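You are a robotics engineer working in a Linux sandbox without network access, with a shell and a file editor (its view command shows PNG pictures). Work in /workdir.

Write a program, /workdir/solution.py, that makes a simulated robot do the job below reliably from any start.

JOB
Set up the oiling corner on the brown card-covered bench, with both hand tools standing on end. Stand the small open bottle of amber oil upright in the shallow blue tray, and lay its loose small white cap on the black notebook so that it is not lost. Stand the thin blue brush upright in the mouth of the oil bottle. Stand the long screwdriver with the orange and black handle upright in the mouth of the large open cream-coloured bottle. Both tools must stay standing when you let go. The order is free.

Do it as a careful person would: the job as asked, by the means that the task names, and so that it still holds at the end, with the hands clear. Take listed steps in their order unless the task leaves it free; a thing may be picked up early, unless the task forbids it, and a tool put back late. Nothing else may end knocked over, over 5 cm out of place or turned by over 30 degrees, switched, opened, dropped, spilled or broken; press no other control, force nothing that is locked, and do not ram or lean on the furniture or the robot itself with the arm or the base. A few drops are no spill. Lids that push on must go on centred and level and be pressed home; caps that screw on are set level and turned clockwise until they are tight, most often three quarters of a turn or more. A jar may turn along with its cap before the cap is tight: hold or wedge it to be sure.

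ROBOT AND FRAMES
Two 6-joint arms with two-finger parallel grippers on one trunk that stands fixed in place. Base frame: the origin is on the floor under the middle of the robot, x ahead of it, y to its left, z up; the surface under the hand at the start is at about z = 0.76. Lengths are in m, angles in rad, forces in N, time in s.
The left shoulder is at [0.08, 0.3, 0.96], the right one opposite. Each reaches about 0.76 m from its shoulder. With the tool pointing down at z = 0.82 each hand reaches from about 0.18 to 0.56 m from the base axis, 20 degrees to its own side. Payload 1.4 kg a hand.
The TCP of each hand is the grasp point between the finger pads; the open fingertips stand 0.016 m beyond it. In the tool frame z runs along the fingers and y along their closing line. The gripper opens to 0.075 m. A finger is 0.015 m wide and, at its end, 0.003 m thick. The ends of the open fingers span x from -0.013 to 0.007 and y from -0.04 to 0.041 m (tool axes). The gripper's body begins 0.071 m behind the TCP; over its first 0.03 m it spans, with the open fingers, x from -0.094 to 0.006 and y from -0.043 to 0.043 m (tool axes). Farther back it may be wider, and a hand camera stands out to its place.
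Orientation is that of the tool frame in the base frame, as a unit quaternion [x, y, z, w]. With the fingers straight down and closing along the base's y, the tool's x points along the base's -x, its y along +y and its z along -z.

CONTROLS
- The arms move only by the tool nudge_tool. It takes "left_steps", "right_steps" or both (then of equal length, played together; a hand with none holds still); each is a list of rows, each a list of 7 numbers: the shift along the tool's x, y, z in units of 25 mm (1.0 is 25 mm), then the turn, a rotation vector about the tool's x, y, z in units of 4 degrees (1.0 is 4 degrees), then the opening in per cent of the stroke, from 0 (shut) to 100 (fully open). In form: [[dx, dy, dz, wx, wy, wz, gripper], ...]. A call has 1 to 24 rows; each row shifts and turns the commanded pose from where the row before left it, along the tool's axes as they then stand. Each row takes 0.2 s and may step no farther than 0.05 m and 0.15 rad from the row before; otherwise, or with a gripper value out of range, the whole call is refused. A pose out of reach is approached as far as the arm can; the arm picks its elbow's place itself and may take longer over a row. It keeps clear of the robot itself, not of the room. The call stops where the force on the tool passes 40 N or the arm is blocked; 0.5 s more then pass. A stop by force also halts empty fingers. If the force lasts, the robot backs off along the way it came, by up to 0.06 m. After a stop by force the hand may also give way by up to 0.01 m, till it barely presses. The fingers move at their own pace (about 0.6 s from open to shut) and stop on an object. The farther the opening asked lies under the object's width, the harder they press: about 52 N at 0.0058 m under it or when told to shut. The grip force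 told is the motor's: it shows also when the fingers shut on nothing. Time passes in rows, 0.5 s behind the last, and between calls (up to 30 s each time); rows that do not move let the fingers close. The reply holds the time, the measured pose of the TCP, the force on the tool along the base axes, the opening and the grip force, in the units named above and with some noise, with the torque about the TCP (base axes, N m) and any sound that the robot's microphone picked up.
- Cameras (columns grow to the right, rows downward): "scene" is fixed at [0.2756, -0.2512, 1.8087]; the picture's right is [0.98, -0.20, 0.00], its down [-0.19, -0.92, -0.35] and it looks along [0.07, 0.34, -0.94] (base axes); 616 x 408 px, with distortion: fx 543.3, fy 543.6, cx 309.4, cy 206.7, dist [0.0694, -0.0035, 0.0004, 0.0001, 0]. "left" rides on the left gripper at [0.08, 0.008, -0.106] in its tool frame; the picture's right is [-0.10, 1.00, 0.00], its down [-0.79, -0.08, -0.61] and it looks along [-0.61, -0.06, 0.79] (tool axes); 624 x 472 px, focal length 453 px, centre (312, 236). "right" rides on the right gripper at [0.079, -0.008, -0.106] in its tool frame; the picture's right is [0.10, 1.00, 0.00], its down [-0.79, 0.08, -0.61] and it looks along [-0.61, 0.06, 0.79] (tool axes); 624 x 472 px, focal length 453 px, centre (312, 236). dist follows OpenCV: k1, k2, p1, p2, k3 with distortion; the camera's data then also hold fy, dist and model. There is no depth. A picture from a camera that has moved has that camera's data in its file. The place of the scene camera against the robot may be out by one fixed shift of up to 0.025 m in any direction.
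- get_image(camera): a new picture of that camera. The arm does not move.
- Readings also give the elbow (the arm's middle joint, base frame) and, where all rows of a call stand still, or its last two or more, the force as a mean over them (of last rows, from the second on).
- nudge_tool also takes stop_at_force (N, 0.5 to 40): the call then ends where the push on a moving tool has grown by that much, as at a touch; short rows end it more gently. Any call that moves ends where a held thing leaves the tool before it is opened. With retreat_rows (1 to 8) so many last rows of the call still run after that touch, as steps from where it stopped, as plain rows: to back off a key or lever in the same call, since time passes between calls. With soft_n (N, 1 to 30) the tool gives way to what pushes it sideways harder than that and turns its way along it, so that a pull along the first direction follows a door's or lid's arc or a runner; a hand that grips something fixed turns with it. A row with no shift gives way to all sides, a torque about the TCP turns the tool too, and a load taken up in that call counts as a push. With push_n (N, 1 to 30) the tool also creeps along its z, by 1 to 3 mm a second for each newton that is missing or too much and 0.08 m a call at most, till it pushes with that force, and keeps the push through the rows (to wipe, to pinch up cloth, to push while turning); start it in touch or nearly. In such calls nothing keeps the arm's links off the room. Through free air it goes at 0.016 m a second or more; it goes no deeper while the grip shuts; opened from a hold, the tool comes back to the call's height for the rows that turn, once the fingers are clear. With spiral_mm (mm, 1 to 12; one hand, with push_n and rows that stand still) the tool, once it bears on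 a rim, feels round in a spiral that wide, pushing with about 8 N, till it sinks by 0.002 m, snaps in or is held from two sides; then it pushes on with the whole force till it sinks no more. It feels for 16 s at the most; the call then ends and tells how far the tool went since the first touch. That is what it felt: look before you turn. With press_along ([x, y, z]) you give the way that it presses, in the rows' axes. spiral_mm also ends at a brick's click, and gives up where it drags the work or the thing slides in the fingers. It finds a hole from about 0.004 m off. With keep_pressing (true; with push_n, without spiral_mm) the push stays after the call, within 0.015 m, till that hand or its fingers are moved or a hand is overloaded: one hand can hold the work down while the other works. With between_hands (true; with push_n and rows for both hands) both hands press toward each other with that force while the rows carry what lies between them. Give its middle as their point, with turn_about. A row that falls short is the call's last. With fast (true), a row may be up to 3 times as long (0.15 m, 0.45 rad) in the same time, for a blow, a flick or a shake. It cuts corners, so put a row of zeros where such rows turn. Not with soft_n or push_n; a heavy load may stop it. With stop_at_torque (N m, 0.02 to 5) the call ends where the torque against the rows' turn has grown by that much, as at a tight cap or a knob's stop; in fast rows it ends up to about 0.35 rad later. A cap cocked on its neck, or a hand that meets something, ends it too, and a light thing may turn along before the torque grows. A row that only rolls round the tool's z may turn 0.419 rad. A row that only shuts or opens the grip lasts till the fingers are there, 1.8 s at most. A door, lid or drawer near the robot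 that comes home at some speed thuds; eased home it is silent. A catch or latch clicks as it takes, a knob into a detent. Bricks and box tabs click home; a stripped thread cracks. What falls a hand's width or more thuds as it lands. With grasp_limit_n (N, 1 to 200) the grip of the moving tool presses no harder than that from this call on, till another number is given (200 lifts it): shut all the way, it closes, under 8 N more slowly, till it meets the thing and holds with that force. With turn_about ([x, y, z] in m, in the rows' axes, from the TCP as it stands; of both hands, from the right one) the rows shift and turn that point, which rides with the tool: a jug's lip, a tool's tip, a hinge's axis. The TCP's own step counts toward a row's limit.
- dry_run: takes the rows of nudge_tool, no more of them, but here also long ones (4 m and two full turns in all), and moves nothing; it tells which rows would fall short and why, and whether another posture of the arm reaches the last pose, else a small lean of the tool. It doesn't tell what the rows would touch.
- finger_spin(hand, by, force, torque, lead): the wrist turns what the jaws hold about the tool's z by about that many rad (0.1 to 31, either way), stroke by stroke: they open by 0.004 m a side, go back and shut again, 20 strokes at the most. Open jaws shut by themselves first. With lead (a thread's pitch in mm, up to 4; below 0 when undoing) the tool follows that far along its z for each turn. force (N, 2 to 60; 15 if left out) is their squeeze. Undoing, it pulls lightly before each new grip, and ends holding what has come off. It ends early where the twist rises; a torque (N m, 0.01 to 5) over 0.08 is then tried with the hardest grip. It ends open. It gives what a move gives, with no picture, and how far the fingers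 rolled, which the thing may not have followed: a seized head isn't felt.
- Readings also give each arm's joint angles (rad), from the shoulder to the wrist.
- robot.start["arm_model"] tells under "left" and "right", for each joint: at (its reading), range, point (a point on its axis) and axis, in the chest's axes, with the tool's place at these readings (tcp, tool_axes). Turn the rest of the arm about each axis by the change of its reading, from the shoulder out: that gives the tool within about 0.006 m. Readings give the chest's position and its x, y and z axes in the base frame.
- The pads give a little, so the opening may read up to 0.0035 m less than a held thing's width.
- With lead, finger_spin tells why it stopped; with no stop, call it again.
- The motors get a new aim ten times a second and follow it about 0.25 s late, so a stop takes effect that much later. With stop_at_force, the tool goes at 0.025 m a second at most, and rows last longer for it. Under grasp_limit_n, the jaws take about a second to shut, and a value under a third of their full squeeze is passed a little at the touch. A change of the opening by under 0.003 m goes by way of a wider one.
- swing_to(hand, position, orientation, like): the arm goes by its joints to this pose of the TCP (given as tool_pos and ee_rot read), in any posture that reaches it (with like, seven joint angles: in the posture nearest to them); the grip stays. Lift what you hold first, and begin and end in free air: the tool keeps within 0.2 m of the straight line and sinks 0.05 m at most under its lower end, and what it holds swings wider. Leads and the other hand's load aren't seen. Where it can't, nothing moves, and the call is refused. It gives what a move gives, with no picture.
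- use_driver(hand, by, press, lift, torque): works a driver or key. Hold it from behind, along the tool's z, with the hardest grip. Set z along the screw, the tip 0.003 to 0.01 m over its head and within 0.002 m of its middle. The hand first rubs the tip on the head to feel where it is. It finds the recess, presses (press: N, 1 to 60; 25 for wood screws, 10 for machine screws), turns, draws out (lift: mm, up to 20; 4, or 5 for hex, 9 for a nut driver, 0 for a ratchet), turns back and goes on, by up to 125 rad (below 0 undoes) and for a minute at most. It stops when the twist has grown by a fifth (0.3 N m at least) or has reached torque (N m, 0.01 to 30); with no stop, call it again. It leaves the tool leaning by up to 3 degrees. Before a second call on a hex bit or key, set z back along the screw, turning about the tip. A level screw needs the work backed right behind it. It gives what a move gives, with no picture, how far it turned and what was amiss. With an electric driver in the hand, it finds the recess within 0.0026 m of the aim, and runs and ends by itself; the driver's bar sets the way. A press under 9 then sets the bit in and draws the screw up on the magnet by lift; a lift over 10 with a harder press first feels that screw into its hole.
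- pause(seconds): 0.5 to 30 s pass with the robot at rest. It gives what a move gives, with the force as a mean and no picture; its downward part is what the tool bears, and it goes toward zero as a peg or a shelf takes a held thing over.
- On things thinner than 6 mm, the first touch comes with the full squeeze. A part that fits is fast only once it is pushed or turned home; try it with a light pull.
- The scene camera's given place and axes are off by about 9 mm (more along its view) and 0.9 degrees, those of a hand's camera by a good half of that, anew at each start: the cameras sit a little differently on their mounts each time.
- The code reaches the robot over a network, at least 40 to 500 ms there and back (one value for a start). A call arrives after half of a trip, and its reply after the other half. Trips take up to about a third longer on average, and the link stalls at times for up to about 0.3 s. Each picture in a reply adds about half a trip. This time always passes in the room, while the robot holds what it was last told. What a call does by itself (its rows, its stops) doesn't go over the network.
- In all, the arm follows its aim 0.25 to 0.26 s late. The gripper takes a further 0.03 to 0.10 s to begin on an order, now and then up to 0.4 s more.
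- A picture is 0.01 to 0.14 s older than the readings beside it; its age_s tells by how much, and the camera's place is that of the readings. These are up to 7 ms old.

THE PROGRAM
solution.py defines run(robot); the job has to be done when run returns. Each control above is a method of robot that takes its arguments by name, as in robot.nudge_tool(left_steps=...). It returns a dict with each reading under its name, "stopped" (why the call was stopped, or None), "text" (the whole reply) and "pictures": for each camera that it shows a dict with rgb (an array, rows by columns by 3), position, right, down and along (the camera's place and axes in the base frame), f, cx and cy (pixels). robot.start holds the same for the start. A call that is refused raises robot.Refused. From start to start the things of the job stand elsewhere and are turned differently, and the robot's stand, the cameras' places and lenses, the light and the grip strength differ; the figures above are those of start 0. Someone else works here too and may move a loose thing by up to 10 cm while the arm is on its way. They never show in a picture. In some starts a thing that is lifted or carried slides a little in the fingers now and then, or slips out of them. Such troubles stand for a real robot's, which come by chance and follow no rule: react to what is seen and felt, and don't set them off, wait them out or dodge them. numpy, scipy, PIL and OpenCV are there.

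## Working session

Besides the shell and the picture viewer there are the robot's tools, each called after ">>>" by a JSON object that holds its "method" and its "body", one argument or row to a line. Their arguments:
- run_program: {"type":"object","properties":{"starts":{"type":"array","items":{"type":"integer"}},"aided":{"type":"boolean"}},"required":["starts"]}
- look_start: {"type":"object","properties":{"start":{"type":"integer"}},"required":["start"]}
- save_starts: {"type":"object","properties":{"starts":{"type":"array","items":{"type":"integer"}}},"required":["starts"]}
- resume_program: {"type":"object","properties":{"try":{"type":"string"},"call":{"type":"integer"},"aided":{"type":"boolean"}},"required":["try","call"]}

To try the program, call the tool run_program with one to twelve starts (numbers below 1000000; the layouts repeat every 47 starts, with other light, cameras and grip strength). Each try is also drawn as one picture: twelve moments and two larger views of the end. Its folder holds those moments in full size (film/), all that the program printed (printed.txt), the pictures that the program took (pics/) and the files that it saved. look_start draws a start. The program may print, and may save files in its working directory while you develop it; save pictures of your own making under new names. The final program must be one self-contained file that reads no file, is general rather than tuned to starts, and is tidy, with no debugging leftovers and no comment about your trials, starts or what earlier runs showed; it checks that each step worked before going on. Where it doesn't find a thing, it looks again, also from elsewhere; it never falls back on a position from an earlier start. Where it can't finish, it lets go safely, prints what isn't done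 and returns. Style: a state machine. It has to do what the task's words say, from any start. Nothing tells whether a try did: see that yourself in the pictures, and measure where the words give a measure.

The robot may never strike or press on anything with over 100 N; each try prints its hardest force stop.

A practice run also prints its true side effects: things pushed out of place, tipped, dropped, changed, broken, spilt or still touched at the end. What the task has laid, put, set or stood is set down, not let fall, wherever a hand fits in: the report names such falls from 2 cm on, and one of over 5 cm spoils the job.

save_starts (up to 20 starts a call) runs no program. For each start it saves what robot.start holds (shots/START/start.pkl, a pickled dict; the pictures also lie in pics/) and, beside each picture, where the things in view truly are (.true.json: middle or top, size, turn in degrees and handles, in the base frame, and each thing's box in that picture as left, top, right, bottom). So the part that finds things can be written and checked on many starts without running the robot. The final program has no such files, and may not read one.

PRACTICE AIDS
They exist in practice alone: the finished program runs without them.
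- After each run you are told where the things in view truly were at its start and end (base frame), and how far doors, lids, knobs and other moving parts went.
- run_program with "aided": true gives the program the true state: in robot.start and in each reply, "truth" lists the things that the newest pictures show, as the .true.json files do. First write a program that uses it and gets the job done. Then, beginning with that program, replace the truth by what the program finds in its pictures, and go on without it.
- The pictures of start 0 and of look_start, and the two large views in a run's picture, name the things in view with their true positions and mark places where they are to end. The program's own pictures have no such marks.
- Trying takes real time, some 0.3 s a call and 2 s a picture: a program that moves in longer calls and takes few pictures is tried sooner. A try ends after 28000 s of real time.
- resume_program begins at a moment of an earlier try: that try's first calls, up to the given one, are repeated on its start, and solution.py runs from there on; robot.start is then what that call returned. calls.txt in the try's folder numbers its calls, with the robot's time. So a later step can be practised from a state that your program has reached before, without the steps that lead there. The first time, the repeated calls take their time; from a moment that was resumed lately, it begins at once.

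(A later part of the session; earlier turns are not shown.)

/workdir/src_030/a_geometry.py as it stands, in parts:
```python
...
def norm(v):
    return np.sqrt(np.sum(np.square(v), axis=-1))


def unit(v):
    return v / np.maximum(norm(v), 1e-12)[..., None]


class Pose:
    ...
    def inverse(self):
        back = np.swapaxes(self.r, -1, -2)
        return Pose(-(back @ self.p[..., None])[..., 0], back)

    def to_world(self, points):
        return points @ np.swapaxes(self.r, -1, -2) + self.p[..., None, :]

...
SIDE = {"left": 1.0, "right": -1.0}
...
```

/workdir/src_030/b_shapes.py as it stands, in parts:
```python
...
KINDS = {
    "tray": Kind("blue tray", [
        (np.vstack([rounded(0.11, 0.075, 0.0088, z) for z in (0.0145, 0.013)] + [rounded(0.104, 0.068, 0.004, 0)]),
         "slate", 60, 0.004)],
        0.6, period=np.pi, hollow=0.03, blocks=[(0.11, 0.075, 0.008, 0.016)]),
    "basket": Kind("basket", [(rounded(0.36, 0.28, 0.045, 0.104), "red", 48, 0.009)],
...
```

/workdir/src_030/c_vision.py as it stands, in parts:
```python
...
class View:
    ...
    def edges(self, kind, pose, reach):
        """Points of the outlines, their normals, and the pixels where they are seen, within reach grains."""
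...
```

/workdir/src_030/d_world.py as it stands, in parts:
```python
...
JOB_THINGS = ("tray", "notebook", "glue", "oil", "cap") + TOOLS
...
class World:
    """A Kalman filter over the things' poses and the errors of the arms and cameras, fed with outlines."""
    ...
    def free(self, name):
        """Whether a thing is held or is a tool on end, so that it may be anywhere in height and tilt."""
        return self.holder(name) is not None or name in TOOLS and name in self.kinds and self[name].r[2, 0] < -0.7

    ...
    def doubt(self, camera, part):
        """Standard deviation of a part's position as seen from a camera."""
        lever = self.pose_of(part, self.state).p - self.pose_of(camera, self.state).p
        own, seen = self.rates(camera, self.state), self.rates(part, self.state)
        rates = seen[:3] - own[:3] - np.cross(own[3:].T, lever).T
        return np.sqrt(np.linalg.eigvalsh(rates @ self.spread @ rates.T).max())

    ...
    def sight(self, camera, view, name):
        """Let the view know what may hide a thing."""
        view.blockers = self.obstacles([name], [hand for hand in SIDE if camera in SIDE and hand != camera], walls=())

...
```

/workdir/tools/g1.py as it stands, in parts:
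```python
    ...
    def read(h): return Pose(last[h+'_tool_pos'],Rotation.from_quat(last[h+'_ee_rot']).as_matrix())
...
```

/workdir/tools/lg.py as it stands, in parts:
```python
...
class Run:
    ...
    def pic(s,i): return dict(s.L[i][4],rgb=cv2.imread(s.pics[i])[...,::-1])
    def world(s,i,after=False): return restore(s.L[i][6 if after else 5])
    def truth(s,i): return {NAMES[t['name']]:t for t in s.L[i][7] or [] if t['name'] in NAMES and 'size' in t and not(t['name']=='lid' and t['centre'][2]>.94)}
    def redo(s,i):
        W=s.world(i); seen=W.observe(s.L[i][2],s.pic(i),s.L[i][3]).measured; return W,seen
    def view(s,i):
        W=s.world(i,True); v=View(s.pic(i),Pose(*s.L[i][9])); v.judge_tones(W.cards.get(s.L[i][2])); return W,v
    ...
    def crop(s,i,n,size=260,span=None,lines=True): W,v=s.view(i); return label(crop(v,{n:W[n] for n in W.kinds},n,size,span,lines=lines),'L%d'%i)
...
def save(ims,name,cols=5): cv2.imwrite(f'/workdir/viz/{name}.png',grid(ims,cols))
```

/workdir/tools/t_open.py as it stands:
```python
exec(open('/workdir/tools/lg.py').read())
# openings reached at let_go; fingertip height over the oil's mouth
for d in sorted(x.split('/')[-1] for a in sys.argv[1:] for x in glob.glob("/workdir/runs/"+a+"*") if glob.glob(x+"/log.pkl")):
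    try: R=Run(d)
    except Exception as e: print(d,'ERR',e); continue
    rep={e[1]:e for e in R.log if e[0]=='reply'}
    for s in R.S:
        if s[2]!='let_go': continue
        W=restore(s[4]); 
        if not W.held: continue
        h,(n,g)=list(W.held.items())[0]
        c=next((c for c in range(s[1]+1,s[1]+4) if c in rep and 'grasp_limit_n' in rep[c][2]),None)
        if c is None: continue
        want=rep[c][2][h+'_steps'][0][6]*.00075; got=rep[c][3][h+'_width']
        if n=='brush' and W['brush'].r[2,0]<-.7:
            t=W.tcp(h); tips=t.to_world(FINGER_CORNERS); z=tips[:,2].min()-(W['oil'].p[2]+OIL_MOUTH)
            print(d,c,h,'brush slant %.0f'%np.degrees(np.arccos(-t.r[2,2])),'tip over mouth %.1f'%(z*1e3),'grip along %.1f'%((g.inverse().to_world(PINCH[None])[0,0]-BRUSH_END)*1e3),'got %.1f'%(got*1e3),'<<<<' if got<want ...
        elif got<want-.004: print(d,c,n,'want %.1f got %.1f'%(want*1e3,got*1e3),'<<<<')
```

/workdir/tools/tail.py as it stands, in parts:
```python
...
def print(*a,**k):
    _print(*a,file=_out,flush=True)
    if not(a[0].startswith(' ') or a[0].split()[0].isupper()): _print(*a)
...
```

```bash
cd /workdir; cp -r src src_031; cd tools; export OMP_NUM_THREADS=1 OPENBLAS_NUM_THREADS=1; cat dev.py | head -60; python - <<'E'
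exec(open('/workdir/tools/lg.py').read())
R=Run('031_start3008')
_s=World.solve
def solve(self,camera,view,edges):
    r=_s(self,camera,view,edges); print('   solve',{k:len(v[0]) for k,v in edges.items()},'surprise %.1f'%r[2],r[0]['oil'].p.round(4)); return r
World.solve=solve
_m=World.match
def match(self,camera,view,name):
    r=_m(self,camera,view,name)
    if name in('oil','brush','tray'): print('   match',name,'%.2f'%r[0],r[1].p.round(4),'was',self[name].p.round(4),'doubt %.4f'%self.doubt(camera,name))
    return r
World.match=match
for i in (46,48,49):
    print('L',i); W,seen=R.redo(i); print(W['oil'].p)
save([R.crop(i,'oil',300) for i in (45,46,48,49)],'o1',4)
E
```

```text
import glob,pickle,json,time,sys
def src(upto='z'): return ''.join(open(f).read() for f in sorted(glob.glob('/workdir/src/*.py')) if f.split('/')[-1][0]<=upto)
exec(compile(src(),'/workdir/src/all','exec'))
_view0,_match0,_seek0=World.view,World.match,World.seek
def _view(self,camera,picture): self.report={}; self.last_view=_view0(self,camera,picture); return self.last_view
def _match(self,camera,view,name): r=_match0(self,camera,view,name); self.report[name]=(r[0],r[2],False); return r
def _seek(self,view,name,anywhere):
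    r=_seek0(self,view,name,anywhere); s,sh,_=self.report.get(name,(0,0,0))
    if r[0]>max(KINDS[name].sure+FIRST_SIGHT,s+.2): self.report[name]=(r[0],sh,True)
    elif anywhere: self.report[name]=(r[0],0,False)
    return r
World.view,World.match,World.seek=_view,_match,_seek
np.set_printoptions(precision=3,suppress=True,linewidth=200)
NAMES={'bobbin tray':'tray','tally book':'notebook','lid':'cap','small oil bottle':'oil','large glue bottle':'glue','small lint brush':'brush','cross screwdriver':'screwdriver','masking tape roll':'tape','red basket':'basket'}
def truth_poses(things):
    T={}
    for t in things:
        n=NAMES.get(t['name'])
        if n and 'size' in t and not(n=='cap' and t['centre'][2]>.9): T[n]=Pose([*t['centre'][:2],t['centre'][2] if n in('brush','screwdriver') else t['foot_top_z'][0] if t['foot_top_z'][0]>.763 else BENCH],spin(2,np.radians(t['yaw'])))
    if 'brush' in T: T['brush']=T['brush']@Pose([-.0125,0,0])
    if 'tray' in T:
        p=T['tray'].p
        for n,o,y in(('tape',(-.038,-.21),0),('basket',(.157,.186),108),('shoe',(.215,-.05),10)): T.setdefault(n,Pose(p+[*o,0],spin(2,np.radians(y))))
    return T
def shot(s): return pickle.load(open(f'/workdir/shots/{s}/start.pkl','rb')),truth_poses(json.load(open(f'/workdir/shots/{s}/pics/000_scene.true.json'))['things'])
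def cam_of(p): u,_,v=np.linalg.svd(np.stack([p['right'],p['down'],p['along']],1)); return Pose(p['position'],u@v)
def grid(ims,cols=3):
    h=max(i.shape[0] for i in ims); w=max(i.shape[1] for i in ims); W=np.zeros((h*((len(ims)+cols-1)//cols),w*cols,3),np.uint8)
    for k,i in enumerate(ims): W[h*(k//cols):h*(k//cols)+i.shape[0],w*(k%cols):w*(k%cols)+i.shape[1]]=i
    return W
def overlay(v,poses,z=1,col=(0,255,0),im=None,cam=None):
    if im is None: im=cv2.resize(np.clip(v.image*(.6+.4*v.open[...,None]),0,255).astype(np.uint8)[...,::-1],None,fx=z,fy=z,interpolation=cv2.INTER_CUBIC)
    for n,P in poses.items():
        for pts,tone,c,_ in KINDS[n].outlines:
            if tone.startswith('all') or (cam or v.camera).to_local(P.to_world(pts))[:,2].min()<.02: continue
            u=(v.project(P.to_world(pts))+.5)*z-.5; cv2.polylines(im,[np.round(cv2.convexHull(u.astype(np.float32))*16).astype(np.int32)],True,col,1,cv2.LINE_AA,4)
    return im
def crop(v,poses,n,size=260,span=None,cam=None,lines=True):
    P=poses[n]; c=P.to_world(KINDS[n].points).mean(0); u=v.project(c[None])[0]; k=int((span or max(norm(KINDS[n].points-KINDS[n].points.mean(0)).max()*1.15,.03))/v.pixel_size(c)); z=size/(2*k)
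    im=np.pad(overlay(v,poses if lines else {},z,cam=cam),((size,size),(size,size),(0,0))); x,y=np.clip((u*z).astype(int)+size//2,0,[im.shape[1]-size,im.shape[0]-size]); return im[y:y+size,x:x+size].copy()
def label(im,t): cv2.putText(im,t,(2,14),0,.45,(0,255,255)); return im
L 46
   match tray 0.36 [0.411 0.014 0.762] was [0.423 0.014 0.762] doubt 0.0010
   match oil 0.48 [0.41  0.015 0.766] was [0.421 0.014 0.766] doubt 0.0009
   match brush 0.92 [0.41  0.02  0.836] was [0.422 0.013 0.838] doubt 0.0062
   solve {'tray': 49, 'basket': 35, 'notebook': 42, 'glue': 72, 'oil': 36, 'cap': 46, 'screwdriver': 77, 'brush': 26, 'tape': 48, 'shoe': 41} surprise 4.2 [0.422 0.014 0.766]
   solve {'tray': 50, 'basket': 35, 'notebook': 39, 'glue': 72, 'cap': 46, 'screwdriver': 81, 'brush': 23, 'tape': 48, 'shoe': 34} surprise 4.1 [0.422 0.014 0.766]
[0.422 0.014 0.766]
L 48
   match tray 0.66 [0.407 0.013 0.761] was [0.401 0.013 0.761] doubt 0.0027
   match oil 0.80 [0.412 0.016 0.766] was [0.422 0.014 0.766] doubt 0.0026
   match brush 0.73 [0.412 0.018 0.837] was [0.412 0.018 0.837] doubt 0.0062
   solve {'tray': 18, 'oil': 42, 'brush': 19, 'shoe': 16} surprise 12.8 [0.422 0.014 0.766]
   solve {'tray': 11, 'oil': 26, 'brush': 17} surprise 9.7 [0.422 0.014 0.766]
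[0.422 0.014 0.766]
L 49
   match tray 0.77 [0.405 0.015 0.761] was [0.401 0.013 0.761] doubt 0.0026
   match oil 0.78 [0.408 0.016 0.766] was [0.422 0.014 0.766] doubt 0.0025
   match brush 0.53 [0.411 0.019 0.85 ] was [0.411 0.015 0.84 ] doubt 0.0028
   solve {'tray': 21, 'oil': 47, 'brush': 20} surprise 15.5 [0.422 0.014 0.766]
   solve {'tray': 16, 'oil': 21, 'brush': 15} surprise 8.2 [0.422 0.014 0.766]
[0.422 0.014 0.766]
```

```bash
cd /workdir; sed -n 1,186p src/c_vision.py | sed -n 95,186p; cd tools; export OMP_NUM_THREADS=1 OPENBLAS_NUM_THREADS=1; cat > t_stray.py <<'E'
exec(open('/workdir/tools/lg.py').read())
# how far matches lie from the final estimates
_a=World.absorb
def absorb(self,camera,view,matches):
    before=view.camera; _a(self,camera,view,matches); self.stray={}
    for n,p in matches.items():
        if n in JOB_THINGS and not self.free(n):
            c=view.camera@before.inverse()@p; k=self.kinds[n]; a,b=c.to_world(k.middle[None])[0],self[n].to_world(k.middle[None])[0]; w=unit(b-view.camera.p)
            self.stray[n]=(norm(np.cross(a-b,w)),c,view)
World.absorb=absorb
out=[]
for d in sorted(x.split('/')[-1] for a in sys.argv[2:] for x in glob.glob("/workdir/runs/"+a+"*") if glob.glob(x+"/log.pkl")):
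    R=Run(d)
    for i in range(len(R.L)):
        W=R.world(i)
        if any(map(W.unsure,SIDE)): continue
        W,seen=R.redo(i); T=R.truth(i)
        if 'tray' not in T or 'tray' not in W.kinds: continue
        off=np.median([W[n].p[:2]-T[n]['centre'][:2] for n in('tray','glue','notebook','cap','oil') if n in T and n in W.kinds and not W.free(n)],0)
        for n,(s,c,v) in W.stray.items():
            if n not in T: continue
            k=KINDS[n]; mid=lambda P:P.to_world((k.middle*[1,1,0])[None])[0][:2]
            e0,e1=norm(mid(W[n])-off-T[n]['centre'][:2]),norm(mid(c)-off-T[n]['centre'][:2])
            out.append((d,i,R.L[i][2],n,s,W.report[n][0],W.report[n][1],e0,e1))
            if s>.005: print(d,'L%d'%i,R.L[i][2],n,'stray %.1f score %.2f shown %.1f | err est %.1f match %.1f'%(s*1e3,W.report[n][0],W.report[n][1],e0*1e3,e1*1e3),flush=True)
pickle.dump(out,open(sys.argv[1],'wb')); print(len(out))
E
(timeout 570 python t_stray.py /tmp/stray1.pkl 031 > /tmp/s1.txt &  timeout 570 python t_stray.py /tmp/stray2.pkl 030 > /tmp/s2.txt; wait); cat /tmp/s1.txt /tmp/s2.txt
```

```text
            placed = pose.to_world(points)
            pixels, depth = self.project(placed), np.maximum(self.camera.to_local(placed)[:, 2], 1e-3)
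            first = cv2.convexHull(pixels.astype(np.float32), returnPoints=False)[:, 0]
            second = np.roll(first, -1)
            sides = pixels[second] - pixels[first]
            ends = np.r_[0, np.cumsum(norm(sides) + 1e-9)]
            places = (np.arange(int(count * share)) + 0.5) / int(count * share) * ends[-1]
            k = np.searchsorted(ends, places) - 1
            first, second, t = first[k], second[k], (places - ends[k]) / np.diff(ends)[k]
            t = (t * depth[first] / (t * depth[first] + (1 - t) * depth[second]))[:, None]
            edge = points[first] * (1 - t) + points[second] * t
            keep = edge[:, 2] > kind.front
            if self.blockers:
                keep &= ~self.blockers.hide(self.camera.p, pose.to_world(edge))
            yield tone, max(grain, 1.4 * self.pixel_size(pose.p)), edge[keep], unit(sides[k, ::-1] * [1, -1])[keep]

    def scores(self, kind, pose, shifts, share=1.0):
        """How well a thing matches at each shift of a pose (about 0 to 1), and how much of it is in sight."""
        moves = (shifts @ self.camera.r @ self.lens.T).astype(np.float32)[:, None]
        total = seen = 0
        for tone, grain, edge, normals in self.contours(kind, pose, share):
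            local, across = self.camera.to_local(pose.to_world(edge)), np.c_[normals, np.zeros(len(edge))] * grain
            inner, outer = (((local + side * across) @ self.lens.T).astype(np.float32) + moves for side in (-1, 1))
            inner, outer = (p[..., :2] / np.maximum(p[..., 2:], 1e-3) for p in (inner, outer))
            shown = sample(self.open, outer) * sample(self.open, inner)
            if tone in ("hole", "line"):
                shown = shown * ramp(unit(self.camera.p - pose.to_world(edge))[:, 2], 0.2, 0.55)
            total = total + (np.clip(self.contrast(tone, inner, outer), -0.5, 1) * shown).sum(1)
            seen = seen + shown.sum(1)
        whole = share * sum(outline[2] for outline in kind.outlines)
        return total / np.maximum(seen, self.least_shown * whole), seen / whole

    def shown(self, kind, pose):
        return self.scores(kind, pose, np.zeros((1, 3)))[1][0]

    def evidence(self, kind, pose):
        """The score of a pose if what is out of sight counts half."""
        score, shown = self.scores(kind, pose, np.zeros((1, 3)))
        return (score * shown + (1 - shown) / 2)[0]

    def search(self, kind, pose, reach, swing, axes=np.eye(3), allowed=None):
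        """The best match within reach along the first two axes and within swing about the third: score, pose."""
        size = self.pixel_size(pose.p)
        step = max(kind.grain, 1.4 * size)
        a, b = np.meshgrid(*(np.arange(-(r // step), r // step + 1) * step for r in np.broadcast_to(reach, 2)))
        shifts = np.c_[a.ravel(), b.ravel()] @ axes[:, :2].T
        if allowed is not None:
            shifts = shifts[allowed(pose.p + shifts)]
        points, tone = kind.outlines[0][:2]
        if len(shifts) > 4000 and tone not in ("darker", "hole"):
            window = np.ones((2 * min(int((kind.hollow + step) / size), 100) + 1,) * 2)
            near = cv2.dilate(self.tones[tone.replace("all ", "")] * self.open, window)
            near = sample(near, self.project(pose.to_world(points.mean(0)[None] * UP) + shifts))
            shifts = shifts[near > 0.4]
        turn = 2 * step / kind.radius
        turns = min(swing, kind.period / 2 + turn / 2 * (kind.period > 0)) // turn
        rough = []
        for angle in np.arange(-turns, turns + 1) * turn if len(shifts) else []:
            turned = pose.moved(np.r_[0, 0, 0, axes[:, 2] * angle])
            scores = self.scores(kind, turned, shifts, 0.4 if len(shifts) > 300 else 1.0)[0]
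            rough += [(scores[k], turned.shifted(shifts[k])) for k in np.argsort(-scores)[:3]]
        close = np.array([[i, j, 0] for i in range(-2, 3) for j in range(-2, 3)]) @ axes.T * step / 2
        best = (0.0, pose)
        for _, match in sorted(rough, key=lambda item: -item[0])[:8]:
            scores = self.scores(kind, match, close)[0]
            best = max(best, (float(scores.max()), match.shifted(close[scores.argmax()])), key=lambda item: item[0])
        return best

    def edges(self, kind, pose, reach):
        """Points of the outlines, their normals, and the pixels where they are seen, within reach grains."""
        found = []
        for tone, grain, edge, normals in self.contours(kind, pose):
            if tone.startswith("all ") or not len(edge):
                continue
            wide = grain / self.pixel_size(pose.p)
            far = max(reach * wide, 2.0)
            steps, normal = np.arange(-far - 0.5, far + 0.75, 0.5), normals[:, None]
            pixels = self.project(pose.to_world(edge))[:, None] + steps[:, None] * normal
            wide = wide if tone == "line" else min(wide, 3.0)
            fits = self.contrast(tone, pixels - wide * normal, pixels + wide * normal)
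            sharp = fits if tone == "line" else norm(sample(self.image, pixels + 0.75 * normal)
                                                     - sample(self.image, pixels - 0.75 * normal))
            sharp = cv2.GaussianBlur(sharp.astype(np.float32), (0, 1), wide * 0.6 if tone == "line" else 0.5)
            peak = (sharp[:, 1:-1] >= sharp[:, :-2]) & (sharp[:, 1:-1] > sharp[:, 2:]) & (fits[:, 1:-1] > 0.2)
            strength = peak * (sharp * np.minimum(fits, 0.7) * np.exp(-0.5 * (steps / far) ** 2))[:, 1:-1]
            i, k = np.arange(len(edge)), strength.argmax(1) + 1
            before, at, after = sharp[i, k - 1], sharp[i, k], sharp[i, k + 1]
            fine = 0.25 * (before - after) / np.minimum(before - 2 * at + after, -1e-9)
            keep = (strength.max(1) > 0) & (sample(self.open, pixels[i, k]) > 0.99)
            found.append((edge[keep], normals[keep], (pixels[i, k] + fine[:, None] * normals)[keep]))
        return [np.concatenate(part) for part in zip(*found)] if found else [np.zeros((0, n)) for n in (3, 2, 2)]

031_start2040 L9 right screwdriver stray 6.5 score 0.81 shown 0.8 | err est 1.2 match 10.9
031_start2040 L15 left tray stray 5.1 score 0.81 shown 0.4 | err est 0.5 match 7.7
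031_start2040 L16 left tray stray 5.7 score 0.77 shown 0.3 | err est 1.3 match 9.9
031_start2040 L32 left brush stray 9.2 score 0.58 shown 0.2 | err est 1.6 match 9.8
031_start2040 L38 right tray stray 11.1 score 0.79 shown 0.3 | err est 2.0 match 18.6
031_start2040 L38 right notebook stray 8.7 score 0.63 shown 0.5 | err est 3.3 match 9.9
031_start2040 L39 right tray stray 5.7 score 0.98 shown 0.6 | err est 2.1 match 11.3
031_start2040 L45 left glue stray 9.5 score 0.70 shown 0.3 | err est 2.2 match 21.6
031_start2040 L66 right glue stray 8.5 score 0.82 shown 0.4 | err est 2.3 match 7.4
031_start3008 L9 right cap stray 5.2 score 0.64 shown 0.6 | err est 0.0 match 6.1
031_start3008 L13 scene notebook stray 17.5 score 0.64 shown 0.3 | err est 2.5 match 20.0
031_start3008 L17 left tray stray 8.1 score 0.85 shown 0.6 | err est 2.0 match 9.8
031_start3008 L17 left brush stray 7.4 score 0.98 shown 0.6 | err est 2.8 match 17.9
031_start3008 L32 right oil stray 12.2 score 0.52 shown 0.3 | err est 1.3 match 23.0
031_start3008 L34 right notebook stray 13.4 score 0.89 shown 0.4 | err est 2.3 match 20.8
031_start3008 L35 right notebook stray 10.6 score 0.63 shown 0.3 | err est 2.3 match 14.4
031_start3008 L39 right notebook stray 10.9 score 0.86 shown 0.6 | err est 2.3 match 17.5
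031_start3008 L40 right notebook stray 15.6 score 0.63 shown 0.4 | err est 2.3 match 27.4
031_start3008 L40 right oil stray 5.3 score 0.50 shown 0.3 | err est 1.5 match 22.8
031_start3008 L41 right tray stray 5.8 score 0.81 shown 0.3 | err est 0.9 match 8.9
031_start3008 L41 right notebook stray 10.2 score 0.60 shown 0.6 | err est 2.4 match 18.2
031_start3008 L45 left glue stray 6.6 score 0.72 shown 0.3 | err est 3.8 match 18.1
031_start3008 L45 left screwdriver stray 7.9 score 0.65 shown 0.8 | err est 3.1 match 13.9
031_start3008 L46 scene oil stray 11.4 score 0.48 shown 0.7 | err est 16.1 match 4.7
031_start3008 L48 left tray stray 8.3 score 0.66 shown 0.3 | err est 1.8 match 9.8
031_start3008 L50 left tray stray 5.3 score 0.65 shown 0.3 | err est 2.6 match 11.6
031_start3008 L54 right notebook stray 7.7 score 0.67 shown 0.9 | err est 1.1 match 12.0
031_start3008 L54 right glue stray 5.7 score 0.92 shown 0.4 | err est 4.9 match 13.2
031_start3008 L58 left screwdriver stray 6.7 score 0.61 shown 0.9 | err est 3.1 match 13.9
031_start3008 L62 left notebook stray 5.9 score 0.72 shown 0.3 | err est 1.8 match 8.0
031_start3008 L63 left notebook stray 6.8 score 0.87 shown 0.4 | err est 1.8 match 8.7
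031_start3008 L63 left glue stray 7.2 score 0.74 shown 0.4 | err est 4.2 match 6.4
031_start3008 L66 right notebook stray 8.5 score 0.89 shown 0.8 | err est 2.2 match 11.5
031_start3008 L67 scene oil stray 12.0 score 0.65 shown 0.8 | err est 10.0 match 4.2
031_start3008 L68 right oil stray 9.3 score 0.79 shown 0.5 | err est 9.9 match 3.7
031_start3008 L69 right oil stray 10.0 score 0.90 shown 0.5 | err est 9.9 match 7.1
031_start3008 L70 scene oil stray 12.0 score 0.71 shown 0.7 | err est 9.9 match 4.2
031_start3008 L71 left oil stray 9.4 score 0.76 shown 0.6 | err est 9.9 match 3.0
031_start3008 L72 left oil stray 10.1 score 0.79 shown 0.6 | err est 9.9 match 3.7
031_start3008 L74 left notebook stray 6.9 score 0.77 shown 0.3 | err est 0.0 match 6.9
031_start3008 L76 right oil stray 11.5 score 0.76 shown 0.9 | err est 10.0 match 3.6
031_start3008 L77 right oil stray 13.2 score 0.76 shown 0.7 | err est 10.0 match 3.5
031_start3008 L78 scene tray stray 10.6 score 0.80 shown 1.0 | err est 7.7 match 3.2
031_start3008 L79 scene tray stray 10.6 score 0.91 shown 0.5 | err est 7.7 match 3.2
031_start3008 L85 right notebook stray 5.2 score 0.83 shown 0.6 | err est 1.2 match 6.6
031_start3008 L86 right notebook stray 10.6 score 0.75 shown 0.5 | err est 1.2 match 13.3
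031_start3008 L87 right notebook stray 6.4 score 0.75 shown 0.4 | err est 1.2 match 8.2
031_start3008 L93 right notebook stray 16.8 score 0.67 shown 0.3 | err est 2.3 match 18.9
031_start3008 L97 left notebook stray 8.4 score 0.72 shown 0.3 | err est 2.3 match 12.2
031_start3008 L103 left tray stray 5.4 score 0.89 shown 0.6 | err est 0.8 match 14.7
031_start3008 L104 left tray stray 5.5 score 0.66 shown 0.6 | err est 0.8 match 18.9
031_start3008 L105 left tray stray 5.9 score 0.81 shown 0.8 | err est 0.8 match 18.7
031_start3008 L106 left notebook stray 5.6 score 0.60 shown 0.2 | err est 2.1 match 8.7
031_start3008 L112 right notebook stray 10.5 score 0.74 shown 0.9 | err est 2.0 match 14.2
031_start3008 L113 right notebook stray 7.0 score 0.76 shown 0.6 | err est 2.0 match 9.4
031_start3009 L10 right brush stray 6.7 score 0.66 shown 0.3 | err est 1.2 match 7.6
031_start3009 L15 left tray stray 6.0 score 0.84 shown 0.4 | err est 0.6 match 12.8
031_start3009 L17 left tray stray 5.4 score 0.84 shown 0.8 | err est 1.7 match 15.7
031_start3009 L32 left oil stray 5.4 score 0.48 shown 0.3 | err est 2.0 match 9.3
031_start3009 L39 right oil stray 5.0 score 0.42 shown 0.4 | err est 2.2 match 17.2
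031_start3009 L48 left glue stray 5.2 score 0.89 shown 0.5 | err est 2.1 match 12.9
031_start3009 L61 scene glue stray 5.6 score 0.73 shown 0.3 | err est 2.2 match 7.6
031_start3012 L11 right notebook stray 6.9 score 0.85 shown 0.4 | err est 1.9 match 4.8
031_start3012 L11 right brush stray 5.1 score 0.71 shown 0.2 | err est 1.7 match 3.5
031_start3012 L14 left tray stray 5.9 score 0.92 shown 0.6 | err est 1.5 match 10.6
031_start3012 L14 left screwdriver stray 12.7 score 0.63 shown 0.8 | err est 24.1 match 12.1
031_start3012 L15 left tray stray 5.5 score 0.81 shown 0.4 | err est 1.6 match 11.3
031_start3012 L15 left screwdriver stray 14.6 score 0.63 shown 0.7 | err est 23.9 match 14.4
031_start3012 L16 left tray stray 5.0 score 0.91 shown 0.4 | err est 1.9 match 11.8
031_start3012 L16 left screwdriver stray 11.0 score 0.61 shown 0.5 | err est 24.2 match 36.5
031_start3012 L25 right glue stray 6.0 score 0.81 shown 0.4 | err est 1.7 match 8.9
031_start3012 L28 left glue stray 6.4 score 0.87 shown 0.5 | err est 1.7 match 10.1
031_start3012 L34 right screwdriver stray 7.1 score 0.65 shown 0.4 | err est 1.1 match 8.8
031_start3012 L60 left glue stray 8.2 score 0.65 shown 0.3 | err est 2.1 match 14.6
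031_start3013 L8 right notebook stray 17.0 score 0.76 shown 0.3 | err est 1.8 match 20.3
031_start3013 L11 right notebook stray 5.1 score 0.66 shown 0.3 | err est 1.4 match 5.2
031_start3013 L11 right screwdriver stray 6.1 score 0.76 shown 1.0 | err est 1.6 match 9.3
031_start3013 L59 scene brush stray 7.8 score 0.57 shown 0.3 | err est 1.3 match 7.1
031_start3013 L78 right oil stray 7.0 score 0.50 shown 0.3 | err est 1.0 match 7.2
031_start3022 L11 right notebook stray 5.2 score 0.96 shown 0.4 | err est 1.7 match 10.4
031_start3022 L17 left notebook stray 11.2 score 0.71 shown 0.3 | err est 3.8 match 17.1
031_start3022 L45 right notebook stray 9.7 score 0.89 shown 0.8 | err est 0.9 match 11.8
031_start3022 L51 right tray stray 5.3 score 0.89 shown 0.4 | err est 2.7 match 8.9
031_start3022 L52 right notebook stray 19.6 score 0.62 shown 0.6 | err est 1.0 match 27.1
031_start3022 L53 right tray stray 6.2 score 0.73 shown 0.3 | err est 2.7 match 5.5
031_start3032 L14 left tray stray 6.7 score 1.00 shown 0.5 | err est 0.0 match 6.8
031_start3032 L15 left tray stray 18.7 score 0.96 shown 0.3 | err est 0.0 match 22.9
031_start3032 L23 right oil stray 6.5 score 0.53 shown 0.4 | err est 1.0 match 19.6
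031_start3032 L33 right tray stray 7.3 score 0.91 shown 0.3 | err est 0.5 match 17.8
031_start3032 L33 right screwdriver stray 11.7 score 0.66 shown 1.0 | err est 1.1 match 12.9
031_start3032 L44 right notebook stray 9.2 score 0.92 shown 0.6 | err est 0.8 match 14.2
031_start3032 L46 right notebook stray 6.0 score 0.64 shown 0.3 | err est 0.6 match 11.9
031_start5 L11 right screwdriver stray 5.4 score 0.80 shown 1.0 | err est 2.0 match 13.1
031_start5 L37 left glue stray 5.5 score 0.65 shown 0.3 | err est 3.5 match 10.7
1957
030_start1061 L11 right notebook stray 7.9 score 1.00 shown 0.5 | err est 2.4 match 10.8
030_start1061 L16 left tray stray 9.6 score 0.67 shown 0.3 | err est 1.0 match 14.7
030_start1061 L39 right oil stray 5.8 score 0.61 shown 0.4 | err est 0.1 match 23.4
030_start1061 L40 right oil stray 5.3 score 0.46 shown 0.3 | err est 0.0 match 21.8
030_start1061 L102 right oil stray 10.7 score 0.57 shown 0.3 | err est 0.1 match 14.0
030_start1061 L107 scene glue stray 8.1 score 0.70 shown 0.4 | err est 3.2 match 5.7
030_start2026 L8 right screwdriver stray 6.7 score 0.68 shown 0.5 | err est 3.7 match 6.7
030_start2026 L9 right screwdriver stray 9.9 score 0.59 shown 0.2 | err est 3.3 match 10.1
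030_start2026 L11 right screwdriver stray 5.7 score 0.73 shown 1.0 | err est 3.6 match 11.8
030_start2026 L17 left tray stray 8.9 score 0.97 shown 0.6 | err est 1.3 match 14.4
030_start2026 L39 scene screwdriver stray 5.8 score 0.59 shown 0.3 | err est 3.3 match 8.9
030_start2026 L44 right notebook stray 6.9 score 0.92 shown 0.7 | err est 1.6 match 6.0
030_start2030 L11 right notebook stray 10.1 score 0.86 shown 0.4 | err est 2.2 match 12.9
030_start2030 L14 left tray stray 5.2 score 0.89 shown 0.7 | err est 0.9 match 7.9
030_start2030 L15 left tray stray 6.8 score 0.87 shown 0.4 | err est 1.0 match 10.4
030_start2030 L15 left screwdriver stray 6.3 score 0.60 shown 0.4 | err est 3.5 match 7.5
030_start2030 L44 left glue stray 7.8 score 0.66 shown 0.3 | err est 4.7 match 11.9
030_start2030 L48 left screwdriver stray 5.4 score 0.64 shown 0.8 | err est 6.9 match 12.4
030_start2030 L52 right notebook stray 7.1 score 0.90 shown 0.6 | err est 2.0 match 7.9
030_start2030 L53 right notebook stray 7.9 score 0.87 shown 0.4 | err est 1.8 match 17.0
030_start2030 L55 scene glue stray 5.9 score 0.67 shown 0.2 | err est 4.6 match 4.3
030_start2030 L71 left glue stray 6.0 score 0.79 shown 0.4 | err est 3.5 match 17.3
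030_start2035 L14 left tray stray 5.3 score 0.93 shown 0.6 | err est 0.0 match 6.9
030_start2035 L15 left tray stray 7.4 score 0.87 shown 0.4 | err est 0.0 match 12.0
030_start2035 L15 left screwdriver stray 6.7 score 0.58 shown 0.8 | err est 1.2 match 17.0
030_start2035 L40 left tray stray 7.3 score 0.92 shown 0.4 | err est 0.1 match 20.8
030_start2035 L47 left glue stray 6.7 score 0.80 shown 0.5 | err est 0.7 match 7.5
030_start2035 L51 right notebook stray 9.1 score 0.97 shown 0.5 | err est 1.4 match 16.8
030_start2035 L58 scene notebook stray 6.6 score 0.71 shown 0.3 | err est 1.7 match 5.4
030_start2040 L8 right screwdriver stray 7.8 score 0.62 shown 0.4 | err est 3.1 match 5.1
030_start2040 L9 right screwdriver stray 6.5 score 0.79 shown 0.7 | err est 3.1 match 10.9
030_start2040 L15 left screwdriver stray 7.9 score 0.81 shown 0.6 | err est 2.1 match 13.0
030_start2040 L15 left brush stray 8.6 score 0.95 shown 0.6 | err est 0.8 match 10.1
030_start2040 L16 left brush stray 5.4 score 0.89 shown 0.4 | err est 1.4 match 12.5
030_start2040 L23 right notebook stray 8.1 score 0.89 shown 0.6 | err est 3.0 match 6.2
030_start2040 L32 scene glue stray 21.6 score 0.89 shown 1.0 | err est 23.7 match 6.0
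030_start2040 L35 right notebook stray 13.8 score 0.61 shown 0.2 | err est 3.0 match 11.8
030_start2040 L35 right brush stray 11.3 score 0.75 shown 0.3 | err est 0.9 match 12.2
030_start2040 L39 right oil stray 5.6 score 0.49 shown 1.0 | err est 4.3 match 11.1
030_start2040 L52 right screwdriver stray 5.2 score 0.82 shown 0.7 | err est 3.7 match 10.2
030_start2040 L53 right screwdriver stray 9.7 score 0.59 shown 0.3 | err est 3.6 match 12.4
030_start2040 L54 right notebook stray 8.9 score 0.86 shown 0.4 | err est 2.6 match 5.6
030_start2040 L57 right tray stray 5.0 score 1.00 shown 0.4 | err est 1.2 match 6.4
030_start2040 L62 right tray stray 8.7 score 0.85 shown 0.4 | err est 1.1 match 9.2
030_start2040 L69 scene oil stray 6.3 score 0.42 shown 0.8 | err est 28.2 match 22.3
030_start2040 L74 right notebook stray 8.4 score 0.81 shown 0.4 | err est 3.1 match 22.2
030_start2040 L75 right tray stray 5.5 score 0.92 shown 0.4 | err est 1.6 match 10.9
030_start2040 L84 right notebook stray 5.1 score 0.89 shown 0.4 | err est 2.0 match 12.7
030_start2040 L89 right notebook stray 5.2 score 0.82 shown 0.3 | err est 2.0 match 4.5
030_start2040 L94 scene glue stray 7.4 score 0.66 shown 0.3 | err est 4.3 match 3.3
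030_start2044 L28 left notebook stray 9.9 score 0.84 shown 0.4 | err est 0.8 match 9.1
030_start2044 L28 left glue stray 10.0 score 0.86 shown 0.6 | err est 4.0 match 5.9
030_start2044 L41 right oil stray 9.8 score 0.55 shown 0.3 | err est 1.7 match 19.0
030_start2044 L42 right screwdriver stray 8.0 score 0.73 shown 0.6 | err est 4.6 match 19.2
030_start2044 L48 right screwdriver stray 6.8 score 0.61 shown 0.6 | err est 4.3 match 18.9
030_start2044 L52 left screwdriver stray 5.6 score 0.64 shown 0.9 | err est 4.0 match 11.5
030_start2049 L14 left notebook stray 10.1 score 0.86 shown 0.4 | err est 1.6 match 9.6
030_start2049 L15 left tray stray 14.4 score 0.93 shown 0.4 | err est 1.3 match 16.4
030_start2049 L15 left brush stray 15.1 score 0.67 shown 0.2 | err est 1.6 match 15.2
030_start2049 L28 left glue stray 6.5 score 0.73 shown 0.3 | err est 6.0 match 8.0
030_start2049 L32 left tray stray 5.6 score 0.98 shown 0.4 | err est 1.4 match 7.7
030_start2049 L33 left tray stray 11.5 score 0.85 shown 0.3 | err est 1.3 match 17.1
030_start2049 L34 left tray stray 8.5 score 0.88 shown 0.3 | err est 1.3 match 16.1
030_start2049 L38 right notebook stray 5.8 score 0.84 shown 0.5 | err est 0.7 match 11.3
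030_start2051 L11 right screwdriver stray 5.8 score 0.74 shown 1.0 | err est 1.0 match 6.1
030_start2051 L15 left screwdriver stray 8.9 score 0.70 shown 0.3 | err est 1.0 match 9.6
030_start2051 L16 left screwdriver stray 9.1 score 0.61 shown 0.8 | err est 1.9 match 11.6
030_start2051 L16 left brush stray 9.7 score 0.70 shown 0.8 | err est 2.7 match 10.6
030_start2051 L34 right oil stray 5.4 score 0.66 shown 0.5 | err est 2.2 match 10.4
030_start2051 L37 left glue stray 5.5 score 0.65 shown 0.4 | err est 3.2 match 7.1
1955
```

```bash
cd /workdir/tools; export OMP_NUM_THREADS=1 OPENBLAS_NUM_THREADS=1; cat > t_stray2.py <<'E'
exec(open('/workdir/tools/lg.py').read())
cnt=0
for d in sorted(x.split('/')[-1] for a in sys.argv[1:] for x in glob.glob("/workdir/runs/"+a+"*") if glob.glob(x+"/log.pkl")):
    R=Run(d)
    for i in range(len(R.L)):
        if R.L[i][2]!='scene': continue
        W=R.world(i); T=R.truth(i)
        if any(map(W.unsure,SIDE)) or 'tray' not in T or 'tray' not in W.kinds: continue
        off=np.median([W[n].p[:2]-T[n]['centre'][:2] for n in('tray','glue','notebook','cap','oil') if n in T and n in W.kinds and not W.free(n)],0)
        v=W.view('scene',R.pic(i))
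        for n in JOB_THINGS:
            if n not in W.kinds or W.free(n) or n not in T: continue
            W.sight('scene',v,n); sc,p,sh=W.match('scene',v,n); k=KINDS[n]
            if sh<.5 or sc<k.sure: continue
            cnt+=1; s=norm(p.p-W[n].p); mid=lambda P:P.to_world((k.middle*[1,1,0])[None])[0][:2]
            e0,e1=norm(mid(W[n])-off-T[n]['centre'][:2]),norm(mid(p)-off-T[n]['centre'][:2])
            if s>.005 and W.doubt('scene',n)<.004 or e0>.009: print(d,'L%d'%i,n,'stray %.1f score %.2f shown %.1f doubt %.1f| err est %.1f match %.1f'%(s*1e3,sc,sh,W.doubt('scene',n)*1e3,e0*1e3,e1*1e3),flush=True)
print(cnt)
E
(timeout 570 python t_stray2.py 031 029 026 > /tmp/s1.txt 2>&1 &  timeout 570 python t_stray2.py 030 028 027 > /tmp/s2.txt 2>&1; wait); cat /tmp/s1.txt /tmp/s2.txt
```

```text
026_start48 L23 notebook stray 3.5 score 0.99 shown 1.0 doubt 1.5| err est 9.3 match 10.7
026_start48 L45 brush stray 7.8 score 0.88 shown 1.0 doubt 2.9| err est 6.6 match 1.2
026_start48 L62 oil stray 5.3 score 0.67 shown 0.7 doubt 1.5| err est 3.5 match 2.6
026_start48 L75 glue stray 5.8 score 0.87 shown 0.5 doubt 1.0| err est 5.8 match 3.4
026_start48 L95 oil stray 7.5 score 0.70 shown 0.7 doubt 1.5| err est 6.9 match 1.0
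026_start56 L53 brush stray 6.9 score 0.80 shown 0.8 doubt 1.1| err est 4.0 match 10.8
026_start61 L18 tray stray 6.3 score 0.97 shown 1.0 doubt 1.7| err est 6.4 match 0.9
026_start65 L18 notebook stray 3.5 score 0.97 shown 0.6 doubt 1.9| err est 9.6 match 12.1
026_start65 L19 notebook stray 3.5 score 0.80 shown 0.9 doubt 1.8| err est 9.4 match 11.5
026_start65 L43 tray stray 10.0 score 0.89 shown 0.8 doubt 2.0| err est 8.7 match 1.3
026_start70 L18 screwdriver stray 15.4 score 0.88 shown 1.0 doubt 3.3| err est 12.1 match 4.2
026_start70 L25 glue stray 9.5 score 0.93 shown 1.0 doubt 1.3| err est 10.9 match 4.1
026_start70 L26 glue stray 9.5 score 0.94 shown 1.0 doubt 1.3| err est 11.0 match 3.9
029_start1041 L12 glue stray 9.6 score 0.91 shown 1.0 doubt 2.8| err est 11.8 match 3.0
029_start1041 L18 screwdriver stray 13.6 score 0.79 shown 1.0 doubt 2.3| err est 12.1 match 1.5
029_start1041 L19 cap stray 13.4 score 0.97 shown 1.0 doubt 6.9| err est 11.7 match 2.3
029_start1041 L19 screwdriver stray 7.5 score 0.81 shown 1.0 doubt 1.7| err est 5.7 match 1.8
029_start1041 L20 screwdriver stray 6.1 score 0.81 shown 1.0 doubt 1.6| err est 5.4 match 0.8
029_start1041 L21 screwdriver stray 7.5 score 0.81 shown 1.0 doubt 1.6| err est 5.1 match 2.4
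029_start1041 L29 screwdriver stray 6.1 score 0.81 shown 1.0 doubt 1.4| err est 4.6 match 1.9
029_start1041 L30 screwdriver stray 6.1 score 0.80 shown 1.0 doubt 1.4| err est 4.1 match 2.0
029_start1041 L43 screwdriver stray 5.3 score 0.91 shown 0.6 doubt 1.1| err est 2.5 match 2.9
029_start1044 L18 tray stray 11.3 score 0.99 shown 0.9 doubt 1.6| err est 9.0 match 2.5
029_start1053 L13 brush stray 5.9 score 0.94 shown 0.7 doubt 1.5| err est 1.4 match 4.5
029_start1053 L64 glue stray 5.7 score 0.93 shown 0.6 doubt 0.8| err est 2.2 match 7.9
029_start1053 L67 glue stray 5.7 score 0.93 shown 0.5 doubt 0.8| err est 2.3 match 8.0
029_start1053 L68 glue stray 5.7 score 0.93 shown 0.5 doubt 0.8| err est 2.4 match 8.0
029_start1053 L69 glue stray 5.7 score 0.93 shown 0.5 doubt 0.8| err est 2.4 match 8.1
029_start1053 L72 glue stray 5.7 score 0.93 shown 0.5 doubt 0.7| err est 2.5 match 8.1
029_start1057 L18 tray stray 14.0 score 0.96 shown 0.7 doubt 1.8| err est 13.2 match 1.0
029_start1057 L19 tray stray 12.0 score 0.96 shown 0.7 doubt 1.7| err est 13.3 match 1.4
029_start1057 L20 tray stray 12.0 score 0.96 shown 0.7 doubt 1.6| err est 13.2 match 1.3
029_start1057 L21 tray stray 12.0 score 0.96 shown 0.7 doubt 1.6| err est 13.1 match 1.3
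029_start1057 L29 tray stray 12.0 score 0.94 shown 0.7 doubt 1.4| err est 12.1 match 0.7
029_start1057 L30 tray stray 12.0 score 0.94 shown 0.7 doubt 1.4| err est 12.7 match 0.8
029_start1057 L31 tray stray 10.0 score 0.95 shown 0.6 doubt 1.4| err est 12.7 match 2.7
029_start1057 L37 tray stray 12.0 score 0.94 shown 1.0 doubt 1.3| err est 13.4 match 1.7
029_start1057 L38 tray stray 12.0 score 0.96 shown 0.5 doubt 1.3| err est 13.4 match 1.6
029_start1061 L18 screwdriver stray 9.2 score 0.76 shown 1.0 doubt 2.9| err est 6.4 match 3.0
031_start3008 L18 screwdriver stray 12.4 score 0.83 shown 1.0 doubt 3.0| err est 9.1 match 3.5
031_start3008 L46 oil stray 11.5 score 0.48 shown 0.7 doubt 0.9| err est 12.1 match 1.1
031_start3008 L67 oil stray 12.2 score 0.65 shown 0.8 doubt 0.8| err est 10.1 match 4.1
031_start3008 L70 oil stray 12.2 score 0.71 shown 0.7 doubt 0.8| err est 9.9 match 4.2
031_start3008 L78 tray stray 10.8 score 0.80 shown 1.0 doubt 0.8| err est 7.1 match 3.8
031_start3013 L67 glue stray 18.4 score 0.85 shown 1.0 doubt 2.3| err est 20.1 match 6.5
031_start3013 L74 brush stray 26.4 score 0.85 shown 1.0 doubt 6.2| err est 27.6 match 2.3
4046
027_start13 L13 notebook stray 19.8 score 0.62 shown 0.8 doubt 2.1| err est 59.0 match 69.8
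027_start13 L18 notebook stray 22.1 score 0.97 shown 0.5 doubt 2.1| err est 20.8 match 2.2
027_start13 L19 notebook stray 22.1 score 0.98 shown 1.0 doubt 2.0| err est 21.7 match 1.3
027_start13 L20 notebook stray 14.4 score 0.74 shown 1.0 doubt 2.0| err est 21.2 match 6.9
027_start13 L21 notebook stray 14.4 score 0.74 shown 1.0 doubt 1.9| err est 20.9 match 6.5
027_start13 L26 notebook stray 14.4 score 0.75 shown 1.0 doubt 1.9| err est 20.9 match 6.5
027_start13 L29 notebook stray 14.4 score 0.74 shown 1.0 doubt 1.8| err est 20.7 match 6.4
027_start13 L30 notebook stray 14.4 score 0.75 shown 1.0 doubt 1.8| err est 20.7 match 6.4
027_start13 L31 notebook stray 14.0 score 0.78 shown 0.8 doubt 1.7| err est 20.5 match 7.0
027_start13 L36 notebook stray 14.0 score 0.74 shown 1.0 doubt 1.7| err est 20.3 match 6.8
027_start13 L37 notebook stray 14.0 score 0.76 shown 1.0 doubt 1.6| err est 20.1 match 6.6
027_start13 L38 notebook stray 14.0 score 0.80 shown 1.0 doubt 1.6| err est 19.9 match 6.4
027_start13 L43 notebook stray 14.0 score 0.72 shown 1.0 doubt 1.6| err est 19.7 match 6.1
027_start13 L46 notebook stray 14.0 score 0.81 shown 1.0 doubt 1.4| err est 19.1 match 5.6
027_start13 L49 notebook stray 14.0 score 0.82 shown 1.0 doubt 1.4| err est 19.0 match 5.5
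027_start13 L50 notebook stray 14.0 score 0.84 shown 1.0 doubt 1.4| err est 18.9 match 5.4
027_start13 L55 notebook stray 14.0 score 0.83 shown 1.0 doubt 1.3| err est 18.7 match 5.2
027_start13 L61 notebook stray 14.0 score 0.83 shown 1.0 doubt 1.3| err est 18.3 match 4.9
027_start13 L64 notebook stray 14.0 score 0.85 shown 1.0 doubt 1.3| err est 18.2 match 4.8
027_start13 L69 notebook stray 14.0 score 0.85 shown 1.0 doubt 1.2| err est 18.0 match 4.5
027_start13 L72 notebook stray 14.0 score 0.81 shown 0.6 doubt 1.2| err est 18.1 match 4.7
027_start13 L75 notebook stray 14.0 score 0.85 shown 1.0 doubt 1.2| err est 18.1 match 4.6
027_start13 L78 notebook stray 14.0 score 0.87 shown 1.0 doubt 1.2| err est 18.1 match 4.6
027_start13 L83 notebook stray 14.0 score 0.89 shown 1.0 doubt 1.2| err est 17.8 match 4.4
027_start13 L86 notebook stray 14.0 score 0.86 shown 0.6 doubt 1.2| err est 17.7 match 4.3
027_start13 L89 notebook stray 14.0 score 0.89 shown 1.0 doubt 1.2| err est 17.7 match 4.2
027_start13 L92 notebook stray 14.0 score 0.91 shown 1.0 doubt 1.1| err est 17.4 match 4.0
027_start13 L93 notebook stray 14.0 score 0.91 shown 1.0 doubt 1.1| err est 17.3 match 4.0
027_start13 L94 notebook stray 14.0 score 0.91 shown 1.0 doubt 1.1| err est 17.3 match 3.9
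027_start13 L97 notebook stray 14.0 score 0.92 shown 1.0 doubt 1.1| err est 17.2 match 3.8
027_start48 L37 brush stray 9.4 score 0.86 shown 1.0 doubt 6.3| err est 10.8 match 0.4
027_start5 L27 glue stray 6.1 score 0.98 shown 1.0 doubt 6.8| err est 9.2 match 3.2
027_start5 L96 oil stray 5.7 score 0.43 shown 0.8 doubt 1.5| err est 21.6 match 23.7
027_start5 L99 oil stray 2.7 score 0.44 shown 0.7 doubt 1.5| err est 22.8 match 24.2
027_start5 L107 oil stray 13.5 score 0.55 shown 0.7 doubt 1.7| err est 27.4 match 24.4
027_start5 L151 brush stray 15.1 score 0.92 shown 1.0 doubt 6.2| err est 14.7 match 0.9
027_start5 L218 oil stray 12.9 score 0.41 shown 0.7 doubt 1.2| err est 7.1 match 20.0
027_start5 L221 oil stray 13.7 score 0.48 shown 0.6 doubt 1.1| err est 14.9 match 2.2
027_start5 L223 oil stray 10.0 score 0.42 shown 0.8 doubt 1.1| err est 14.9 match 19.1
027_start5 L226 oil stray 13.5 score 0.41 shown 0.6 doubt 1.1| err est 22.6 match 17.5
027_start54 L12 screwdriver stray 5.7 score 0.82 shown 1.0 doubt 2.2| err est 2.6 match 3.8
027_start56 L45 brush stray 6.9 score 0.74 shown 1.0 doubt 1.0| err est 1.8 match 8.5
027_start56 L49 brush stray 6.9 score 0.75 shown 0.7 doubt 1.0| err est 1.7 match 8.5
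027_start70 L40 glue stray 8.0 score 0.90 shown 1.0 doubt 6.6| err est 9.6 match 3.1
028_start16 L12 glue stray 12.5 score 0.88 shown 1.0 doubt 2.4| err est 9.9 match 5.8
028_start16 L13 glue stray 10.2 score 0.89 shown 1.0 doubt 2.1| err est 9.2 match 3.5
028_start16 L18 glue stray 10.3 score 0.89 shown 1.0 doubt 1.9| err est 8.7 match 3.0
028_start16 L19 glue stray 10.3 score 0.89 shown 1.0 doubt 1.8| err est 8.3 match 3.9
028_start16 L20 glue stray 10.3 score 0.89 shown 1.0 doubt 1.7| err est 8.5 match 5.0
028_start2 L18 tray stray 6.3 score 0.98 shown 1.0 doubt 1.6| err est 5.9 match 3.5
028_start2 L19 cap stray 5.0 score 0.96 shown 1.0 doubt 7.0| err est 9.9 match 5.1
028_start68 L36 screwdriver stray 7.7 score 0.79 shown 1.0 doubt 2.1| err est 5.8 match 1.9
030_start2030 L46 screwdriver stray 7.5 score 0.81 shown 1.0 doubt 2.7| err est 11.4 match 4.0
030_start2040 L32 glue stray 21.5 score 0.89 shown 1.0 doubt 1.1| err est 23.6 match 6.0
030_start2040 L55 oil stray 1.9 score 0.43 shown 0.8 doubt 2.2| err est 21.3 match 23.0
030_start2040 L56 oil stray 1.9 score 0.45 shown 0.8 doubt 2.0| err est 21.4 match 22.4
030_start2040 L66 oil stray 9.7 score 0.42 shown 0.8 doubt 2.4| err est 15.9 match 23.3
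030_start2040 L67 oil stray 4.3 score 0.45 shown 0.7 doubt 1.9| err est 19.1 match 23.4
030_start2040 L69 oil stray 13.0 score 0.42 shown 0.8 doubt 2.8| err est 31.2 match 22.2
030_start2040 L70 oil stray 5.8 score 0.42 shown 0.8 doubt 1.8| err est 28.2 match 23.0
030_start2040 L71 oil stray 3.9 score 0.41 shown 0.9 doubt 1.7| err est 26.5 match 23.1
030_start2040 L72 oil stray 1.9 score 0.41 shown 0.8 doubt 1.7| err est 25.6 match 23.9
030_start2040 L80 oil stray 1.9 score 0.44 shown 0.8 doubt 1.6| err est 24.9 match 23.2
030_start2040 L83 oil stray 0.0 score 0.46 shown 0.8 doubt 1.6| err est 23.8 match 23.8
030_start2040 L86 oil stray 0.0 score 0.47 shown 0.8 doubt 1.6| err est 23.4 match 23.4
030_start2040 L91 oil stray 1.9 score 0.48 shown 0.8 doubt 1.5| err est 23.1 match 21.4
030_start2040 L94 oil stray 1.9 score 0.47 shown 0.8 doubt 1.5| err est 22.6 match 20.9
030_start2040 L97 oil stray 2.7 score 0.41 shown 0.8 doubt 1.5| err est 22.4 match 21.7
030_start2040 L100 oil stray 1.9 score 0.41 shown 0.8 doubt 1.5| err est 22.1 match 23.1
030_start2040 L101 oil stray 1.9 score 0.41 shown 0.8 doubt 1.5| err est 21.9 match 22.9
030_start2040 L102 oil stray 1.9 score 0.41 shown 0.8 doubt 1.5| err est 21.8 match 22.7
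030_start2040 L103 oil stray 1.9 score 0.41 shown 0.8 doubt 1.5| err est 21.7 match 22.6
030_start2044 L37 glue stray 9.3 score 0.96 shown 1.0 doubt 6.5| err est 12.4 match 3.4
3774
```

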